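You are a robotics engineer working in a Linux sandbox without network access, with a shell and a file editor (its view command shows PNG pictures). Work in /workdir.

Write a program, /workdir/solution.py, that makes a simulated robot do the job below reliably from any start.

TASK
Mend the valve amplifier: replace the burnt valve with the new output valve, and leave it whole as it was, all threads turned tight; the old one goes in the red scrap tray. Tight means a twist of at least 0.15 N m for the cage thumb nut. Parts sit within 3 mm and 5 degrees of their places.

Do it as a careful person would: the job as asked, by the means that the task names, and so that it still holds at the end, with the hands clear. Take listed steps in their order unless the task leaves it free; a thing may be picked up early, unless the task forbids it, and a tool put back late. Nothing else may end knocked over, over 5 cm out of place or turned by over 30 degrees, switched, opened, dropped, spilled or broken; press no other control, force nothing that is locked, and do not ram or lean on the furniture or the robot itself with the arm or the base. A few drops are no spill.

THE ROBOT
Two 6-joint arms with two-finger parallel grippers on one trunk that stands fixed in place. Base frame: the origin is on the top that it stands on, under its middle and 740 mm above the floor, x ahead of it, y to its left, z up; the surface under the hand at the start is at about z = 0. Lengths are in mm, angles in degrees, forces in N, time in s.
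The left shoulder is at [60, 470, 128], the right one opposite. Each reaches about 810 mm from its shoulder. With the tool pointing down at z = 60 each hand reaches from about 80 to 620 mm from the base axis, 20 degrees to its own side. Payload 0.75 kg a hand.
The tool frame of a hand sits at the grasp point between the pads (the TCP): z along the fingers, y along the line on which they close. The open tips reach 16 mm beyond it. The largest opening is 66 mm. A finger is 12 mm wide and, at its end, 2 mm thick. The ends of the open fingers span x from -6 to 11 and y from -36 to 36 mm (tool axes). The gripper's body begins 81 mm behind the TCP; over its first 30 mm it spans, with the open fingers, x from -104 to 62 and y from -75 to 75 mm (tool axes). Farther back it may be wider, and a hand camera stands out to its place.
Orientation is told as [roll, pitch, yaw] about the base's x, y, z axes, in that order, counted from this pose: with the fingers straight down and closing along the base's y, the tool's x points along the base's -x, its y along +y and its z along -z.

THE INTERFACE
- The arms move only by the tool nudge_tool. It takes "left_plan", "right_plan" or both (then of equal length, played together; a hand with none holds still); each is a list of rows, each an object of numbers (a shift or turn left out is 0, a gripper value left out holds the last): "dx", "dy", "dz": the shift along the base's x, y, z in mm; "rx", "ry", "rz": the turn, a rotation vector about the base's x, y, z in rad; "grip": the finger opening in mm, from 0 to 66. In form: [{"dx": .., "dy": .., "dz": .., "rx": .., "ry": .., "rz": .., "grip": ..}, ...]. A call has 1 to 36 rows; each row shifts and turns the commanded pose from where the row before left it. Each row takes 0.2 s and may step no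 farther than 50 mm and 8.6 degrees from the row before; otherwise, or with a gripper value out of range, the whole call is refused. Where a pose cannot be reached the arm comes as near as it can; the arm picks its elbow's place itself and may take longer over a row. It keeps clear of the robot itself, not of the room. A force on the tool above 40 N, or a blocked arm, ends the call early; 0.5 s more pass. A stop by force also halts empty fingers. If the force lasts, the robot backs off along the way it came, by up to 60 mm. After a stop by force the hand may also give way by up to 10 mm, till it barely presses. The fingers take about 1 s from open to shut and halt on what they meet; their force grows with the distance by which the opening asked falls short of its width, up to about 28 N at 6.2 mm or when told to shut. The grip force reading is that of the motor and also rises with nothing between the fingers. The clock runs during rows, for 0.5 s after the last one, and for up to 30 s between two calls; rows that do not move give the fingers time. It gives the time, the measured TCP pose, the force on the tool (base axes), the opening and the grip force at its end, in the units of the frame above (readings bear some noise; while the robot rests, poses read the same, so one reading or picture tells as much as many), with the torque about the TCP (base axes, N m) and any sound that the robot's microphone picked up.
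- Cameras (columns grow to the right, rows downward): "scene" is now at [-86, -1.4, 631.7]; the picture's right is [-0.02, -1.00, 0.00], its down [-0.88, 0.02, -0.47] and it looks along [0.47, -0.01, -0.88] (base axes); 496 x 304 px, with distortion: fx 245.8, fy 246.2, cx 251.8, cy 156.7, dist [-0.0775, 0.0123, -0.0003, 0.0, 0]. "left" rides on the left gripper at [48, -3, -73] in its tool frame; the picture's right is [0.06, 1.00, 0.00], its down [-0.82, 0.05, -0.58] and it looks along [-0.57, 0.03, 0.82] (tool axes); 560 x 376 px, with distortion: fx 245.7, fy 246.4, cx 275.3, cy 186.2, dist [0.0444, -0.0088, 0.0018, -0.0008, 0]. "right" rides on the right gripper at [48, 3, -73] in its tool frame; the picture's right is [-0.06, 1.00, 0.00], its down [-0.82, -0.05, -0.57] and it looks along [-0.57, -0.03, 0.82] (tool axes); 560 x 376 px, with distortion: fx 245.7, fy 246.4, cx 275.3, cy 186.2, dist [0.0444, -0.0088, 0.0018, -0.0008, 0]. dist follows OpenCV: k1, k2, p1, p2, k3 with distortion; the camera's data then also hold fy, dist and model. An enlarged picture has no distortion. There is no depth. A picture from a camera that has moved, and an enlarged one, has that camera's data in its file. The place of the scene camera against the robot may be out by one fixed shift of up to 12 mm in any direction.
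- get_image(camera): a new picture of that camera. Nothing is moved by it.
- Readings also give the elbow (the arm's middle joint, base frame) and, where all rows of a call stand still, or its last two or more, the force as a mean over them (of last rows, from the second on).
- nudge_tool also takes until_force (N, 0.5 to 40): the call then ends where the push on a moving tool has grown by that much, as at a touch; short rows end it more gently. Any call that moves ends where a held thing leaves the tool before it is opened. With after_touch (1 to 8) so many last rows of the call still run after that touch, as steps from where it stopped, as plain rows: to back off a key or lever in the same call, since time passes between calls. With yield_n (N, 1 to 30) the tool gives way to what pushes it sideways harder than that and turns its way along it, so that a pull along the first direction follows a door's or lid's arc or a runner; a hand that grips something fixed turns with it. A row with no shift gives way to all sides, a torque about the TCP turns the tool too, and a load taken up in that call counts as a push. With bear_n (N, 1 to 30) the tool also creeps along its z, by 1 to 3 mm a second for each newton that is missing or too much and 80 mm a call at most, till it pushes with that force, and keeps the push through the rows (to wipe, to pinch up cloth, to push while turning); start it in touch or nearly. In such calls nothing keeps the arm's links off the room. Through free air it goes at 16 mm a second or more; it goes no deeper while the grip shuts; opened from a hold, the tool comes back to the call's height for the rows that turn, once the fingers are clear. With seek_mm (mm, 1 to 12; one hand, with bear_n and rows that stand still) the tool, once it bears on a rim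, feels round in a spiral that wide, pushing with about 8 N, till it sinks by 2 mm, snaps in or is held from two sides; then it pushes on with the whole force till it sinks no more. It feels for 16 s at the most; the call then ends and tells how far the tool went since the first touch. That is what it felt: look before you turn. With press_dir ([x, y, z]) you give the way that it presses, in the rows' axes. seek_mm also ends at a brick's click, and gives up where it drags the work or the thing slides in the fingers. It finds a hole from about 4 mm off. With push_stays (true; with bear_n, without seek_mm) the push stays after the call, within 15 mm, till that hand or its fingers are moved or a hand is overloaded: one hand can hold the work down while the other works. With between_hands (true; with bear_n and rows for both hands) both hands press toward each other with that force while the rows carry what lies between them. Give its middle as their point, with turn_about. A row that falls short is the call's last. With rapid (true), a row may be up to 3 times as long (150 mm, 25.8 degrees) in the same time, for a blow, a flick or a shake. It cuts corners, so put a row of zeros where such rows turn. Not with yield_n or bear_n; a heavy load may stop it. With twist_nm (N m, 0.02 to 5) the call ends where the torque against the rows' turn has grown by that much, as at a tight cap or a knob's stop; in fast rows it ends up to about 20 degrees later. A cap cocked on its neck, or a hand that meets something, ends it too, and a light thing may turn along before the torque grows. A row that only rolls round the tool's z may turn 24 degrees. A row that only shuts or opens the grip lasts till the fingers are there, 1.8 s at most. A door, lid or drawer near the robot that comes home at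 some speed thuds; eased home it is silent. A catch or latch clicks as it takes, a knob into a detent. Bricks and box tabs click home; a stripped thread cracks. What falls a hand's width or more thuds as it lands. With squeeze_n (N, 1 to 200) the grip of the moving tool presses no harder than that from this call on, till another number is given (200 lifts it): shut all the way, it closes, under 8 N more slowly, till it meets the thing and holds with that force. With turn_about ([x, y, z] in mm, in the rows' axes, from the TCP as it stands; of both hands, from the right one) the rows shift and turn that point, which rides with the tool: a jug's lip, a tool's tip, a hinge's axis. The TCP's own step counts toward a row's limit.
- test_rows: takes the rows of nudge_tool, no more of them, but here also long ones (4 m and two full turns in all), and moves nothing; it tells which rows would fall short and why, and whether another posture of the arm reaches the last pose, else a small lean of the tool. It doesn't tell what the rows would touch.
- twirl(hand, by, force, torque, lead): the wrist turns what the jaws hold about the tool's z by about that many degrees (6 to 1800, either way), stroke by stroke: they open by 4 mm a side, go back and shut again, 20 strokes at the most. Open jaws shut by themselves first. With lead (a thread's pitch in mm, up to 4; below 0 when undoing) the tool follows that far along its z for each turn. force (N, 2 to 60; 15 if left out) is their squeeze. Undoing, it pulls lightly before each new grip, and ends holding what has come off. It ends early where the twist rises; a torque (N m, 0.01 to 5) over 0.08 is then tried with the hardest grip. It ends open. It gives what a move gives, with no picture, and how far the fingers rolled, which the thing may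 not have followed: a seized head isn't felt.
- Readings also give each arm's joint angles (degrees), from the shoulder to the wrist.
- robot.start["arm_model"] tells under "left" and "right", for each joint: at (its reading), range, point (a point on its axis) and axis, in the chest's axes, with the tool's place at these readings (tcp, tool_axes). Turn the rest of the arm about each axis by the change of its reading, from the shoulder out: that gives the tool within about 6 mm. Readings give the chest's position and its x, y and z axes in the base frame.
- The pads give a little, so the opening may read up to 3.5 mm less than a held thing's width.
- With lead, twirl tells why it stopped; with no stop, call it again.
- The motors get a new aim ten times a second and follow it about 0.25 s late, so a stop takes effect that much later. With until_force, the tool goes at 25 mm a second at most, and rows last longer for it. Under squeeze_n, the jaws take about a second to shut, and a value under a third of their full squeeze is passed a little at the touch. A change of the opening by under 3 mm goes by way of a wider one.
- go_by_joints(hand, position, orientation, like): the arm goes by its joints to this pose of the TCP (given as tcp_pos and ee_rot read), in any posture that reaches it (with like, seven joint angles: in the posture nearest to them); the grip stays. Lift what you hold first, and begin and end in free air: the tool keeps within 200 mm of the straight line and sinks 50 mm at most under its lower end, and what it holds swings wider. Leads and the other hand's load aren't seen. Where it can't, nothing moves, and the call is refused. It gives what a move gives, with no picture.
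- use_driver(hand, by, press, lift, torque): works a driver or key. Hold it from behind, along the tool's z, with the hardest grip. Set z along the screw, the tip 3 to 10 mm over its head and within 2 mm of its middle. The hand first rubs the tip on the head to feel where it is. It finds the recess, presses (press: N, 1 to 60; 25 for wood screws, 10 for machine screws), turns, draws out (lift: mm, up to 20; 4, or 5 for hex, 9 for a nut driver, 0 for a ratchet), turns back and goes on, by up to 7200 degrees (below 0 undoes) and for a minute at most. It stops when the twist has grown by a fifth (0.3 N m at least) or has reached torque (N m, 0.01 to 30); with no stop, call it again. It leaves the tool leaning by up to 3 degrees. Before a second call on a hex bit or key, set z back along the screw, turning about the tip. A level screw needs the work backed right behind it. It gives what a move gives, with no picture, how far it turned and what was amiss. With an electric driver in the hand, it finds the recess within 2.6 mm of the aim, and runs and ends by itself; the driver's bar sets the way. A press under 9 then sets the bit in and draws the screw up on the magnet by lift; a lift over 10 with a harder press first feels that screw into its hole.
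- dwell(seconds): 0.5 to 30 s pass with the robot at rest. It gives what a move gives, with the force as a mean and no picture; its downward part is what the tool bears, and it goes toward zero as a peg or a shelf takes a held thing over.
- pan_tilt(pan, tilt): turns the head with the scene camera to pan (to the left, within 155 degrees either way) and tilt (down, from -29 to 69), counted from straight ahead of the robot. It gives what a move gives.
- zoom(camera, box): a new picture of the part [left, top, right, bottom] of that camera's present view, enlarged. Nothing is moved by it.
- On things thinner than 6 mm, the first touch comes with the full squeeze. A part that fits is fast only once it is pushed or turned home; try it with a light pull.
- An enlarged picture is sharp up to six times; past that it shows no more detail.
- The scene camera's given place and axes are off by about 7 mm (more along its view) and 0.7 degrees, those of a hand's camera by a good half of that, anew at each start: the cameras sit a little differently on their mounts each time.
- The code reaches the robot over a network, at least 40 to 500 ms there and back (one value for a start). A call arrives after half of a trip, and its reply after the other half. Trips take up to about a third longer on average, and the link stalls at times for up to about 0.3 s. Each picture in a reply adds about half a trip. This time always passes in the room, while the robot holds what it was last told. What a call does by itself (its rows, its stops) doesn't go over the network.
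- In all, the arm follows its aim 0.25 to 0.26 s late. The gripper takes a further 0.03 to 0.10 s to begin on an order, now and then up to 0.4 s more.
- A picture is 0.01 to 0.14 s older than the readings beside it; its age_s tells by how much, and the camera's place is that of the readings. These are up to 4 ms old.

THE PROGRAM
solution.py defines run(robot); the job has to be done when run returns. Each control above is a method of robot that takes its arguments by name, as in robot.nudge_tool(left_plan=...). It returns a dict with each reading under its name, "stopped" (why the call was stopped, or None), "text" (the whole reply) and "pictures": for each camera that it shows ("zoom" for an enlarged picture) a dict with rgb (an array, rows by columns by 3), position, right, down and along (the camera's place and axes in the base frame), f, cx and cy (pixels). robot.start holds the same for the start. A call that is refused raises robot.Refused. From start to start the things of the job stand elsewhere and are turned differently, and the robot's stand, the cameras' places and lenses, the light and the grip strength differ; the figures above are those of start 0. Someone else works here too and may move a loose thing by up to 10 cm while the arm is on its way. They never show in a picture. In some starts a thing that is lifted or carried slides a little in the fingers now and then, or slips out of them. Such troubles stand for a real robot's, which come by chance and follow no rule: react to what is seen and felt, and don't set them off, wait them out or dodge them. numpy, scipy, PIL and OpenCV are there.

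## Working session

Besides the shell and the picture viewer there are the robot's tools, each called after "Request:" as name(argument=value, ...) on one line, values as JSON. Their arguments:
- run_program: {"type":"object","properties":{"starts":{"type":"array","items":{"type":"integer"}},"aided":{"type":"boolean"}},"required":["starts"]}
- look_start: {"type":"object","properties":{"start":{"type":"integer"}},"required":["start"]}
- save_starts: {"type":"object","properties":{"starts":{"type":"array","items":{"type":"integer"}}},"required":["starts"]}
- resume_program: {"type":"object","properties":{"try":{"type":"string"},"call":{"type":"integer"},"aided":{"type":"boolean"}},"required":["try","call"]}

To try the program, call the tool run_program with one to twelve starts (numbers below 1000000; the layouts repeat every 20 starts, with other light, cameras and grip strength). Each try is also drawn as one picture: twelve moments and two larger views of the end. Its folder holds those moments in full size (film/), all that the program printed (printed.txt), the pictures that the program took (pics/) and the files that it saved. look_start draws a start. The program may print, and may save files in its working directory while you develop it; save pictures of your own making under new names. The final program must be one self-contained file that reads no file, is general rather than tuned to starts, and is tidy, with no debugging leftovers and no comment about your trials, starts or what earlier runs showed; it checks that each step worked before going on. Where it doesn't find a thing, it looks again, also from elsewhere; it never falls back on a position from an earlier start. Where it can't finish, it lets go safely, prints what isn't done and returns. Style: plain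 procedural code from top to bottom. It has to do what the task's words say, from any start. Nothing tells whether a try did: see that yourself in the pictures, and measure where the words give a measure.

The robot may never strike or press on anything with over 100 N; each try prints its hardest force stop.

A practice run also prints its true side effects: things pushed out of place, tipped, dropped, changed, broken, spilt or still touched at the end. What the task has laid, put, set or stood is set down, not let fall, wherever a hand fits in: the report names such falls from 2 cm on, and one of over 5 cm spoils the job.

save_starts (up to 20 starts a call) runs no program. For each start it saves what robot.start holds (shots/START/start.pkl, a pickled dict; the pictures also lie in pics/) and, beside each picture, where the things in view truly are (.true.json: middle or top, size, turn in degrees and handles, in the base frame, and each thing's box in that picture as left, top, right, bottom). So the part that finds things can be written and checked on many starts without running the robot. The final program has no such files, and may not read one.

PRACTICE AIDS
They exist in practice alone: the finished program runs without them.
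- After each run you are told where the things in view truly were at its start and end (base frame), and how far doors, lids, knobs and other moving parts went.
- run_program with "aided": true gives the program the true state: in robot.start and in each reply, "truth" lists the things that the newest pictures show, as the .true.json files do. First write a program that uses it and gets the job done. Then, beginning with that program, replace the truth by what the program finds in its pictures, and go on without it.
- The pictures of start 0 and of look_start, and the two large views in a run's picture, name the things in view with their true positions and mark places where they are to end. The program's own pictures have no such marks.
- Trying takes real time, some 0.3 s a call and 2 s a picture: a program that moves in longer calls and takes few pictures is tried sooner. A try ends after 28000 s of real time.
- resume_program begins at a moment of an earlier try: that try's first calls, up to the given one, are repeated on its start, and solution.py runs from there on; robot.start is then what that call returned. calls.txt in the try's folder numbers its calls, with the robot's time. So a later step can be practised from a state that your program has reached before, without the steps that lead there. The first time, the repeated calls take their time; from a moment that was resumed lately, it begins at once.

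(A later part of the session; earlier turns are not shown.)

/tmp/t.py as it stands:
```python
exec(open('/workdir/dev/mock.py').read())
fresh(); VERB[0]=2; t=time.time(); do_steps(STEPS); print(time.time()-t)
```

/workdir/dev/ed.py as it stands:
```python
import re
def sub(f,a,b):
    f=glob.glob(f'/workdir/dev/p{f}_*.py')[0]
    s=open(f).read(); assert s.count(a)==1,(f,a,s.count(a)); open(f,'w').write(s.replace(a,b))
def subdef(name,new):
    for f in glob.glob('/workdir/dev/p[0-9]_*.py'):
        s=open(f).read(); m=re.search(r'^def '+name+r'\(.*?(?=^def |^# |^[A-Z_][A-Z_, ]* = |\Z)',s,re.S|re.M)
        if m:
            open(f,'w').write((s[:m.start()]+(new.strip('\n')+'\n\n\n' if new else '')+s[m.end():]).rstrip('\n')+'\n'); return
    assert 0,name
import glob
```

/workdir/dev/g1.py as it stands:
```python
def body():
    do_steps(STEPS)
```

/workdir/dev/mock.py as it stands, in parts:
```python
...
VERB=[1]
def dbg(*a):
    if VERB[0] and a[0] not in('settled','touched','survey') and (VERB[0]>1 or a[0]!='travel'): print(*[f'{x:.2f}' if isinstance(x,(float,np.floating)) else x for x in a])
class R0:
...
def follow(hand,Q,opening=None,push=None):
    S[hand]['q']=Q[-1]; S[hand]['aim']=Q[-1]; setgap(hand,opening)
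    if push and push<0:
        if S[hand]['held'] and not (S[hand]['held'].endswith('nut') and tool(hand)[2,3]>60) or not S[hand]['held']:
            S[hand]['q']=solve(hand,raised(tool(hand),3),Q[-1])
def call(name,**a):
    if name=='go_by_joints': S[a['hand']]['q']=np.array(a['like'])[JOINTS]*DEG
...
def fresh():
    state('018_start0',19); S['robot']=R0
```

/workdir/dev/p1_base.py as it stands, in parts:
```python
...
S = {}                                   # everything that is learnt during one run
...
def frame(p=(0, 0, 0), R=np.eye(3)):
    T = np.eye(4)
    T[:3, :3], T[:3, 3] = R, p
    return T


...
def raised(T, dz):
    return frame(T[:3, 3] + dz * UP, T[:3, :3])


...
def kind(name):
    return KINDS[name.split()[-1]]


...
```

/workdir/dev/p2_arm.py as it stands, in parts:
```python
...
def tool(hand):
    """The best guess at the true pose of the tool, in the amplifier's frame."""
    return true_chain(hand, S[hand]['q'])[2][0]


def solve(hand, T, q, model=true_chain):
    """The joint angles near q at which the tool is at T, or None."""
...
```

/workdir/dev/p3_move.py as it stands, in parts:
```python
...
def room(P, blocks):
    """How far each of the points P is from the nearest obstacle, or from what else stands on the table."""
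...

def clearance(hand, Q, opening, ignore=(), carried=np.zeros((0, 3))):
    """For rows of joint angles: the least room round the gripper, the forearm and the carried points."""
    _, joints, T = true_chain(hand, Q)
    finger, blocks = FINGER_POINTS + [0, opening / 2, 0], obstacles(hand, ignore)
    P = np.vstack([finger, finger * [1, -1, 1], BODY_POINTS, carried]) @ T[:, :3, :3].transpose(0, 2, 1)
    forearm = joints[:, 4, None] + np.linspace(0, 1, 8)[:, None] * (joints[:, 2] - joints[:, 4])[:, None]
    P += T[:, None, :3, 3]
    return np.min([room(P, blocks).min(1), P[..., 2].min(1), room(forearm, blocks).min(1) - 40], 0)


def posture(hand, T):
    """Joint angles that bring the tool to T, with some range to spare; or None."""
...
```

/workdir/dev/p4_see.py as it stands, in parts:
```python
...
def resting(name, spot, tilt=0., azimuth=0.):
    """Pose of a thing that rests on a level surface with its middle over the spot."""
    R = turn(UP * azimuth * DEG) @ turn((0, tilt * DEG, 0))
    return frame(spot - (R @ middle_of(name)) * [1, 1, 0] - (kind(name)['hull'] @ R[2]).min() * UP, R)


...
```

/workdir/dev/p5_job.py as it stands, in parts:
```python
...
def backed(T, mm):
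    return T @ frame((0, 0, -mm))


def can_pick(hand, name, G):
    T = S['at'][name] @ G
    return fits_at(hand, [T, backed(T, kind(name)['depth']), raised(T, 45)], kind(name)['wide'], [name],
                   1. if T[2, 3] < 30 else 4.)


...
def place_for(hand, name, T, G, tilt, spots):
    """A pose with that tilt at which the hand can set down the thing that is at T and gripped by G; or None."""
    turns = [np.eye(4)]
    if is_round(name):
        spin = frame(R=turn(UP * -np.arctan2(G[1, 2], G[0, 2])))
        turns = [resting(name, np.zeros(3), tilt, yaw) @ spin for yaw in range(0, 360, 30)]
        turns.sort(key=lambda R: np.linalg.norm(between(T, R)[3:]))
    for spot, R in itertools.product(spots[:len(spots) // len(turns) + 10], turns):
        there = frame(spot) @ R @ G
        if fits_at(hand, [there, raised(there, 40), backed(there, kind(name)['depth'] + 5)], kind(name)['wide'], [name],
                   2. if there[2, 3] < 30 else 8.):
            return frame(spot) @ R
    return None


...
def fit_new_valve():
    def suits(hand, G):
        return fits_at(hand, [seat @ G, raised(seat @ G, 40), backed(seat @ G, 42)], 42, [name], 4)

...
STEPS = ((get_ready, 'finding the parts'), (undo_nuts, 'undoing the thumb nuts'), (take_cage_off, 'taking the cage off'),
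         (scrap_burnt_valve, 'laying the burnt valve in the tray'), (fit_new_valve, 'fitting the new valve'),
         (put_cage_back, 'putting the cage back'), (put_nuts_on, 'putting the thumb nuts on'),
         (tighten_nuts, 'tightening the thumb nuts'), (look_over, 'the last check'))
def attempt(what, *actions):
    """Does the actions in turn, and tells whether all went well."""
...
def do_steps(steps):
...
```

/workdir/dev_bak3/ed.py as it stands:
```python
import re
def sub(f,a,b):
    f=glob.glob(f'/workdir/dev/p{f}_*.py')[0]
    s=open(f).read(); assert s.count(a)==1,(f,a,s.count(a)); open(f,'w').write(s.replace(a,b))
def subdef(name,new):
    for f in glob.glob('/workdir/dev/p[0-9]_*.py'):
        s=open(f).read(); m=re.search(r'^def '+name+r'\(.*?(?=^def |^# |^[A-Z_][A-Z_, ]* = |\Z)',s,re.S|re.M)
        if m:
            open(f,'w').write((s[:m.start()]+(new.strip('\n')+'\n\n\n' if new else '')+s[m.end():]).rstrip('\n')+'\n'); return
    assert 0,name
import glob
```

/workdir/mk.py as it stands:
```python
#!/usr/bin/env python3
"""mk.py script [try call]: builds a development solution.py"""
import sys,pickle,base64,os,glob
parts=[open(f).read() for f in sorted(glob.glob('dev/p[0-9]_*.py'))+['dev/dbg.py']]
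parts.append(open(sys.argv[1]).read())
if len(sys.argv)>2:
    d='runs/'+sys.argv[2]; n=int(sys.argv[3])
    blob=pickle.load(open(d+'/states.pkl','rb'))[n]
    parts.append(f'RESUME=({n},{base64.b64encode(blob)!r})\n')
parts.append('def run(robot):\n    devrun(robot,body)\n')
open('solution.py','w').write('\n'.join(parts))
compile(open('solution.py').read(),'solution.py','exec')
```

```bash
cd /workdir; ls -la runs/*/states.pkl; ls runs/018_start0 | tail; ls runs/018_start1
```

```text
-rw-r--r-- 1 agent agent   223575 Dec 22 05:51 runs/008_start0/states.pkl
-rw-r--r-- 1 agent agent   459211 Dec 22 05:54 runs/009_start0/states.pkl
-rw-r--r-- 1 agent agent  1855212 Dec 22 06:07 runs/010_start0/states.pkl
-rw-r--r-- 1 agent agent   778079 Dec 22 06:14 runs/011_start0/states.pkl
-rw-r--r-- 1 agent agent   706271 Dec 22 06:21 runs/012_start0/states.pkl
-rw-r--r-- 1 agent agent  2255161 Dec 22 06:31 runs/013_start0/states.pkl
-rw-r--r-- 1 agent agent  1582970 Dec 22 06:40 runs/014_start0/states.pkl
-rw-r--r-- 1 agent agent   732010 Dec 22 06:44 runs/015_start0/states.pkl
-rw-r--r-- 1 agent agent  1183601 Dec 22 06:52 runs/016_start0/states.pkl
-rw-r--r-- 1 agent agent  1521190 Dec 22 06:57 runs/017_start18/states.pkl
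-rw-r--r-- 1 agent agent  1521054 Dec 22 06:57 runs/017_start25/states.pkl
-rw-r--r-- 1 agent agent  1521110 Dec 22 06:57 runs/017_start3/states.pkl
-rw-r--r-- 1 agent agent  1521296 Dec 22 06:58 runs/017_start47/states.pkl
-rw-r--r-- 1 agent agent  2955143 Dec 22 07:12 runs/018_start1/states.pkl
-rw-r--r-- 1 agent agent 33279458 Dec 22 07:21 runs/018_start13/states.pkl
-rw-r--r-- 1 agent agent 39144337 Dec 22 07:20 runs/018_start7/states.pkl
-rw-r--r-- 1 agent agent  1183251 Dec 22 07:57 runs/019_start0/states.pkl
-rw-r--r-- 1 agent agent 24975555 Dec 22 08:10 runs/020_start0/states.pkl
-rw-r--r-- 1 agent agent  4590359 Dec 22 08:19 runs/021_start0/states.pkl
-rw-r--r-- 1 agent agent 37487896 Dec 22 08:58 runs/023_start0/states.pkl
film.png
log.pkl
map0010.jpg
map0012.jpg
map0090.jpg
map0117.jpg
map0145.jpg
poses.pkl
printed.txt
solution.py
calls.txt
dbg.txt
f0008_amp0.jpg
f0010_tray0.jpg
f0012_new_valve0.jpg
f0015_bearing_left0.jpg
f0018_bearing_right0.jpg
f0020_bearing_left0.jpg
film.png
log.pkl
map0010.jpg
map0012.jpg
poses.pkl
printed.txt
solution.py
states.pkl
```

```bash
cd /workdir; sed -i "s/state('018_start0',19)/state('018_start7',19)/" dev/mock.py; python3 /tmp/t.py 2>&1 | cut -c1-220; tail -5 runs/018_start1/dbg.txt runs/018_start13/dbg.txt runs/018_start7/dbg.txt | cut -c1-200
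```

```text
STEP finding the parts 23.20
STEP undoing the thumb nuts 23.20
travel left 0 [[-0.0, 121.0, 141.0]] ends [92.   30.74]
travel right 0 [[-0.0, -121.0, 141.0]] ends [107.17  30.75]
travel left 8 [[-24.0, 211.0, 99.0], [-24.0, 211.0, 43.0]] ends [10.89 19.99]
travel left 0 [[118.0, 344.0, 260.0]] ends [16.82 67.99]
travel right 15 [[-12.0, -221.0, 99.0], [-24.0, -187.0, 43.0]] ends [10.89  2.5 ]
travel right 6 [[50.0, -336.0, 260.0], [120.0, -336.0, 260.0]] ends [ 2.5  66.41]
STEP taking the cage off 23.20
take cage left [  0.    0.  149.5] tilt [0. 0.] yaw -90.0
travel left 0 [[-0.0, 0.0, 206.0]] ends [55.89 38.96]
travel left 43 [[23.0, 284.0, 253.0], [72.0, 324.0, 113.0]] ends [26.3 20. ]
STEP laying the burnt valve in the tray 23.20
travel left 0 [[118.0, 344.0, 260.0]] ends [14.77 55.89]
take burnt valve right [  0.     2.87 130.62] tilt [-10.   0.] yaw 90.0
travel right 0 [[-0.0, 14.0, 196.0]] ends [63.97 40.27]
travel right 51 [[79.0, -54.0, 243.0], [90.0, -282.0, 116.0]] ends [22.   32.94]

travel right 7 [[50.0, -336.0, 260.0], [120.0, -336.0, 260.0]] ends [20.79 63.97]
STEP fitting the new valve 23.20
valve [-111.1  -136.27   -0.13] tilt [-0.26 -0.45] yaw -0.0 
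take new valve right [-111.68 -134.44   73.86] tilt [-0.26 -0.45] yaw 90.0
travel right 0 [[-112.0, -134.0, 140.0]] ends [63.97 13.31]
travel right 92 [[-64.0, -124.0, 161.0], [-42.0, -64.0, 241.0], [-0.0, 1.0, 196.0], [-0.0, 1.0, 161.0]] ends [13.77 22.  ]

above -0.00 [] 
STEP putting the cage back 23.20
travel right 0 [[120.0, -336.0, 260.0]] ends [18.3  63.97]
take cage left [ 72.  324.   93.5] tilt [-0. -0.] yaw -90.0
travel left 0 [[72.0, 324.0, 150.0]] ends [55.89 38.96]
travel left 30 [[23.0, 284.0, 253.0], [-0.0, 0.0, 253.0]] ends [18.  26.3]
Traceback (most recent call last):
  File "/tmp/t.py", line 2, in <module>
    fresh(); VERB[0]=2; t=time.time(); do_steps(STEPS); print(time.time()-t)
                                       ~~~~~~~~^^^^^^^
  File "<string>", line 619, in do_steps
  File "<string>", line 608, in attempt
  File "<string>", line 404, in put_cage_back
  File "<string>", line 5, in dbg
ValueError: The truth value of an array with more than one element is ambiguous. Use a.any() or a.all()tail: option used in invalid context -- 5
```

```bash
cd /workdir; python3 - <<'EOF'
exec(open('/workdir/dev/ed.py').read())
sub(3,'''def clearance(hand, Q, opening, ignore=(), carried=np.zeros((0, 3))):''','''def clearance(hand, Q, opening, ignore=(), carried=np.zeros((0, 3)), floor=0.):''')
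sub(3,"P[..., 2].min(1), room(forearm","P[..., 2].min(1) - floor, room(forearm")
subdef('fits_at','''
def fits_at(hand, poses, opening, ignore=(), margin=4.):
    """Whether the hand reaches all these poses and has that much room there. Only the table may be nearer."""
    Q = []
    for T in poses:
        Q.append(posture(hand, T))
        if Q[-1] is None or abs(Q[-1][5] - Q[0][5]) > 2:
            return False
        if clearance(hand, Q[-1], opening, ignore, floor=1 - margin)[0] < margin:
            return False
    return True
''')
sub(5,"""kind(name)['wide'], [name],
                   1. if T[2, 3] < 30 else 4.)""","kind(name)['wide'], [name])")
sub(5,"""        there = frame(spot) @ R @ G
        if fits_at(hand, [there, raised(there, 40), backed(there, kind(name)['depth'] + 5)], kind(name)['wide'], [name],
                   2. if there[2, 3] < 30 else 8.):""","""        there, K = frame(spot) @ R @ G, kind(name)
        if fits_at(hand, [there, raised(there, 40), backed(there, K['depth'] + 5)], K['wide'], [name], 12):""")
sub(5,"42, [name], 4)","42, [name])")
EOF
sed -i "s/if VERB\[0\] and a\[0\] not in/if VERB[0] and isinstance(a[0],str) and a[0] not in/" dev/mock.py
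python3 /tmp/t.py 2>&1 | cut -c1-220 | grep -v '^$'
```

```text
STEP finding the parts 23.20
STEP undoing the thumb nuts 23.20
travel left 0 [[-0.0, 121.0, 141.0]] ends [92.   30.74]
travel right 0 [[-0.0, -121.0, 141.0]] ends [107.17  30.75]
travel left 8 [[-24.0, 211.0, 99.0], [-24.0, 211.0, 43.0]] ends [10.89 19.99]
travel left 0 [[118.0, 344.0, 260.0]] ends [16.82 67.99]
travel right 11 [[-18.0, -203.0, 99.0], [-88.0, -203.0, 43.0]] ends [10.89 20.  ]
travel right 0 [[120.0, -336.0, 260.0]] ends [16.82 66.41]
STEP taking the cage off 23.20
take cage left [  0.    0.  149.5] tilt [0. 0.] yaw -90.0
travel left 0 [[-0.0, 0.0, 206.0]] ends [55.89 38.96]
travel left 43 [[23.0, 284.0, 253.0], [72.0, 324.0, 113.0]] ends [26.3 20. ]
STEP laying the burnt valve in the tray 23.20
travel left 0 [[118.0, 344.0, 260.0]] ends [14.77 55.89]
take burnt valve right [  0.     2.87 130.62] tilt [-10.   0.] yaw 90.0
travel right 0 [[-0.0, 14.0, 196.0]] ends [63.97 40.27]
travel right 51 [[79.0, -54.0, 243.0], [90.0, -282.0, 116.0]] ends [22.   32.94]
travel right 7 [[50.0, -336.0, 260.0], [120.0, -336.0, 260.0]] ends [20.79 63.97]
STEP fitting the new valve 23.20
valve [-111.1  -136.27   -0.13] tilt [-0.26 -0.45] yaw -0.0 
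take new valve right [-111.68 -134.44   73.86] tilt [-0.26 -0.45] yaw 90.0
travel right 0 [[-112.0, -134.0, 140.0]] ends [63.97 13.31]
travel right 92 [[-64.0, -124.0, 161.0], [-42.0, -64.0, 241.0], [-0.0, 1.0, 196.0], [-0.0, 1.0, 161.0]] ends [13.77 22.  ]
above -0.00 [] 
STEP putting the cage back 23.20
travel right 0 [[120.0, -336.0, 260.0]] ends [18.3  63.97]
take cage left [ 72.  324.   93.5] tilt [-0. -0.] yaw -90.0
travel left 0 [[72.0, 324.0, 150.0]] ends [55.89 38.96]
travel left 30 [[23.0, 284.0, 253.0], [-0.0, 0.0, 253.0]] ends [18.  26.3]
STEP putting the thumb nuts on 23.20
travel left 0 [[118.0, 344.0, 260.0]] ends [14.77 55.89]
take left nut left [-24.  210.5  23.5] tilt [-0. -0.] yaw -90.0
travel left 0 [[-24.0, 211.0, 74.0]] ends [55.89 26.62]
travel left 6 [[-24.0, 211.0, 105.0], [1.0, 121.0, 106.0]] ends [18.   11.79]
travel left 8 [[-23.0, 211.0, 98.0], [-23.0, 211.0, 43.0]] ends [10.   19.99]
putting the thumb nuts on: the left nut does not take the thread
TROUBLE putting the thumb nuts on the left nut does not take the thread
travel left 0 [[118.0, 344.0, 260.0]] ends [29.13 65.14]
take left nut left [-24.  210.5  23.5] tilt [-0. -0.] yaw -90.0
travel left 0 [[-24.0, 211.0, 74.0]] ends [65.14 26.62]
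travel left 6 [[-24.0, 211.0, 105.0], [1.0, 121.0, 106.0]] ends [18.   11.79]
travel left 8 [[-23.0, 211.0, 98.0], [-23.0, 211.0, 43.0]] ends [10.   19.99]
putting the thumb nuts on: the left nut does not take the thread
TROUBLE putting the thumb nuts on the left nut does not take the thread
travel left 0 [[118.0, 344.0, 260.0]] ends [29.13 65.14]
take left nut left [-24.  210.5  23.5] tilt [-0. -0.] yaw -90.0
travel left 0 [[-24.0, 211.0, 74.0]] ends [65.14 26.62]
travel left 6 [[-24.0, 211.0, 105.0], [1.0, 121.0, 106.0]] ends [18.   11.79]
travel left 8 [[-23.0, 211.0, 98.0], [-23.0, 211.0, 43.0]] ends [10.   19.99]
putting the thumb nuts on: the left nut does not take the thread
TROUBLE putting the thumb nuts on the left nut does not take the thread
travel left 0 [[118.0, 344.0, 260.0]] ends [29.13 65.14]
take left nut left [-24.  210.5  23.5] tilt [-0. -0.] yaw -90.0
travel left 0 [[-24.0, 211.0, 74.0]] ends [65.14 26.62]
travel left 6 [[-24.0, 211.0, 105.0], [1.0, 121.0, 106.0]] ends [18.   11.79]
travel left 8 [[-23.0, 211.0, 98.0], [-23.0, 211.0, 43.0]] ends [10.   19.99]
putting the thumb nuts on: the left nut does not take the thread
TROUBLE putting the thumb nuts on the left nut does not take the thread
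travel left 0 [[118.0, 344.0, 260.0]] ends [29.13 65.14]
take left nut left [-24.  210.5  23.5] tilt [-0. -0.] yaw -90.0
travel left 0 [[-24.0, 211.0, 74.0]] ends [65.14 26.62]
travel left 6 [[-24.0, 211.0, 105.0], [1.0, 121.0, 106.0]] ends [18.   11.79]
travel left 8 [[-23.0, 211.0, 98.0], [-23.0, 211.0, 43.0]] ends [10.   19.99]
putting the thumb nuts on: the left nut does not take the thread
TROUBLE putting the thumb nuts on the left nut does not take the thread
travel left 0 [[118.0, 344.0, 260.0]] ends [29.13 65.14]
take left nut left [-24.  210.5  23.5] tilt [-0. -0.] yaw -90.0
travel left 0 [[-24.0, 211.0, 74.0]] ends [65.14 26.62]
travel left 6 [[-24.0, 211.0, 105.0], [1.0, 121.0, 106.0]] ends [18.   11.79]
travel left 8 [[-23.0, 211.0, 98.0], [-23.0, 211.0, 43.0]] ends [10.   19.99]
putting the thumb nuts on: the left nut does not take the thread
TROUBLE putting the thumb nuts on the left nut does not take the thread
travel left 0 [[118.0, 344.0, 260.0]] ends [29.13 65.14]
take left nut left [-24.  210.5  23.5] tilt [-0. -0.] yaw -90.0
travel left 0 [[-24.0, 211.0, 74.0]] ends [65.14 26.62]
travel left 6 [[-24.0, 211.0, 105.0], [1.0, 121.0, 106.0]] ends [18.   11.79]
travel left 8 [[-23.0, 211.0, 98.0], [-23.0, 211.0, 43.0]] ends [10.   19.99]
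putting the thumb nuts on: the left nut does not take the thread
TROUBLE putting the thumb nuts on the left nut does not take the thread
travel left 0 [[118.0, 344.0, 260.0]] ends [29.13 65.14]
Not done: putting the thumb nuts on, tightening the thumb nuts, the last check.
21.68976092338562
```

```bash
cd /workdir; python3 - <<'EOF'
s=open('dev/mock.py').read()
s=s.replace("""            S[hand]['q']=solve(hand,raised(tool(hand),3),Q[-1])""","""            S[hand]['q']=solve(hand,raised(tool(hand),3),Q[-1])
        else: S[hand]['q']=solve(hand,raised(tool(hand),-3),Q[-1])""")
open('dev/mock.py','w').write(s)
EOF
cat > /tmp/t.py <<'EOF'
exec(open('/workdir/dev/mock.py').read())
fresh(); VERB[0]=1; t=time.time(); do_steps(STEPS); print(time.time()-t)
print('---- lying valve')
for az in (0,90,200,300):
    fresh(); S['at']={k:v for k,v in S['at'].items() if k in('tray',)}; S['at']['new valve']=resting('new valve',np.array([-146,-261,0.]),92,az)
    t=time.time(); attempt('x',fit_new_valve); print(time.time()-t)
print('---- nuts')
for tilt,az in ((64,0),(64,130),(90,40),(90,250),(180,0)):
    fresh(); S['at']['right nut']=resting('right nut',np.array([-60,-220,0.]),tilt,az)
    t=time.time(); attempt('x',put_nuts_on); print(time.time()-t)
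EOF
python3 /tmp/t.py 2>&1 | cut -c1-290 | grep -v '^$'
```

```text
STEP finding the parts 23.20
STEP undoing the thumb nuts 23.20
STEP taking the cage off 23.20
take cage left [  0.    0.  149.5] tilt [0. 0.] yaw -90.0
STEP laying the burnt valve in the tray 23.20
take burnt valve right [  0.     2.87 130.62] tilt [-10.   0.] yaw 90.0
STEP fitting the new valve 23.20
valve [-111.1  -136.27   -0.13] tilt [-0.26 -0.45] yaw -0.0 
take new valve right [-111.68 -134.44   73.86] tilt [-0.26 -0.45] yaw 90.0
above -0.00 [] 
STEP putting the cage back 23.20
take cage left [ 72.  324.   93.5] tilt [-0. -0.] yaw -90.0
STEP putting the thumb nuts on 23.20
take left nut left [-24.  210.5  23.5] tilt [-0. -0.] yaw -90.0
take right nut right [ -88.  -202.5   23.5] tilt [0. 0.] yaw 90.0
STEP tightening the thumb nuts 23.20
twists {'left': ([0.1, 0.1, 0.1, 0.1, 0.1, 0.1, 0.1, 0.1, 0.1, 0.1, 0.1, 0.1, 0.1, 0.1], [0.1, 0.1, 0.4, 0.4, 0.4, 0.4]), 'right': ([0.1, 0.1, 0.1, 0.1, 0.1, 0.1, 0.1, 0.1, 0.1, 0.1, 0.1, 0.1, 0.1, 0.1], [0.1, 0.1, 0.4, 0.4, 0.4, 0.4])} 
STEP the last check 23.20
The amplifier is mended.
15.425160646438599
---- lying valve
rearrange new valve right [-188.97 -261.     17.64] tilt [  0. -88.] yaw -0.0 tool [-125.88 -261.     22.96] tilt [ -0. -10.] yaw -180.0 to [-194.97 -156.     17.64] tilt [  0. -88.] yaw -0.0 [-131.88 -156.     22.96] tilt [  0. -10.] yaw -180.0
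rearrange new valve right [-194.97 -156.     17.64] tilt [  0. -88.] yaw 0.0 tool [-124.87 -156.     22.34] tilt [-0. 20.] yaw 0.0 to [-120. -124.    0.] tilt [0. 0.] yaw 0.0 [-127.14 -124.     69.9 ] tilt [ -0. -72.] yaw -0.0
valve [-120. -124.    0.] tilt [0. 0.] yaw 0.0 
take new valve right [-119.61 -122.55   74.  ] tilt [0. 0.] yaw 75.0
above -0.00 [] 
13.840315580368042
rearrange new valve right [-146.   -303.97   17.64] tilt [88. -0.] yaw 90.0 tool [-146.   -231.72   20.5 ] tilt [-40.  -0.] yaw 90.0 to [-120. -124.    0.] tilt [0. 0.] yaw 60.0 [-122.69 -128.66   72.11] tilt [ 45.03 -26.  ] yaw 60.0
valve [-120. -124.    0.] tilt [-0.  0.] yaw 60.0 
take new valve right [-121.3  -123.25   74.  ] tilt [-0.  0.] yaw 150.0
above -0.00 [] 
4.911391258239746
rearrange new valve right [-105.62 -246.3    17.64] tilt [-30.1   82.69] yaw -160.0 tool [-172.45 -270.63   21.63] tilt [ 17.1  -46.98] yaw 20.0 to [-120. -124.    0.] tilt [0. 0.] yaw 150.0 [-114.4  -127.23   70.94] tilt [21.   36.37] yaw -30.0
valve [-120. -124.    0.] tilt [-0. -0.] yaw 150.0 
take new valve right [-120.75 -125.3    74.  ] tilt [-0. -0.] yaw -120.0
above -0.00 [] 
5.797571420669556
rearrange new valve right [-167.49 -223.78   17.64] tilt [-76.21 -44.  ] yaw -60.0 tool [-135.94 -278.42   22.96] tilt [-8.66 -5.  ] yaw 120.0 to [-173.49 -118.78   17.64] tilt [-76.21 -44.  ] yaw -60.0 [-141.94 -173.42   22.96] tilt [-8.66 -5.  ] yaw 120.0
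rearrange new valve right [-173.49 -118.78   17.64] tilt [-76.21 -44.  ] yaw -60.0 tool [-138.43 -179.5    22.34] tilt [17.32 10.  ] yaw -60.0 to [-120. -124.    0.] tilt [0. 0.] yaw 0.0 [-127.14 -124.     69.9 ] tilt [ -0. -72.] yaw 0.0
valve [-120. -124.    0.] tilt [0. 0.] yaw 0.0 
take new valve right [-119.61 -122.55   74.  ] tilt [0. 0.] yaw 75.0
above -0.00 [] 
10.172805070877075
---- nuts
rearrange right nut right [ -68.54 -220.      6.4 ] tilt [ 0. 64.] yaw -0.0 tool [ -52.47 -220.     21.36] tilt [-0. 10.] yaw -0.0 to [-104. -220.    0.] tilt [0. 0.] yaw 0.0 [-110.4 -220.    21. ] tilt [  0. -54.] yaw -0.0
take right nut right [-104.  -218.5   23.5] tilt [0. 0.] yaw 90.0
2.436941623687744
rearrange right nut right [ -54.51 -226.54    6.4 ] tilt [-49.03 -41.14] yaw 130.0 tool [ -61.92 -217.71   21.76] tilt [ 0. -0.] yaw -50.0 to [-108.27 -227.39    6.4 ] tilt [-55.43  32.  ] yaw 60.0 [-102.5  -217.41   21.76] tilt [0. 0.] yaw -120.0
rearrange right nut right [-108.27 -227.39    6.4 ] tilt [-55.43  32.  ] yaw 60.0 tool [-100.23 -213.48   21.36] tilt [-8.66  5.  ] yaw 60.0 to [-104. -220.    0.] tilt [0. 0.] yaw 0.0 [-110.4 -220.    21. ] tilt [  0. -54.] yaw 0.0
take right nut right [-104.  -218.5   23.5] tilt [0. 0.] yaw 90.0
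10.007320880889893
x: the right nut is out of reach
TROUBLE x the right nut is out of reach
0.4357733726501465
x: the right nut is out of reach
TROUBLE x the right nut is out of reach
0.447925329208374
x: the right nut is out of reach
TROUBLE x the right nut is out of reach
0.35283708572387695
```

```bash
cd /workdir; ./mk.py dev/g1.py
```

```text
(no output)
```

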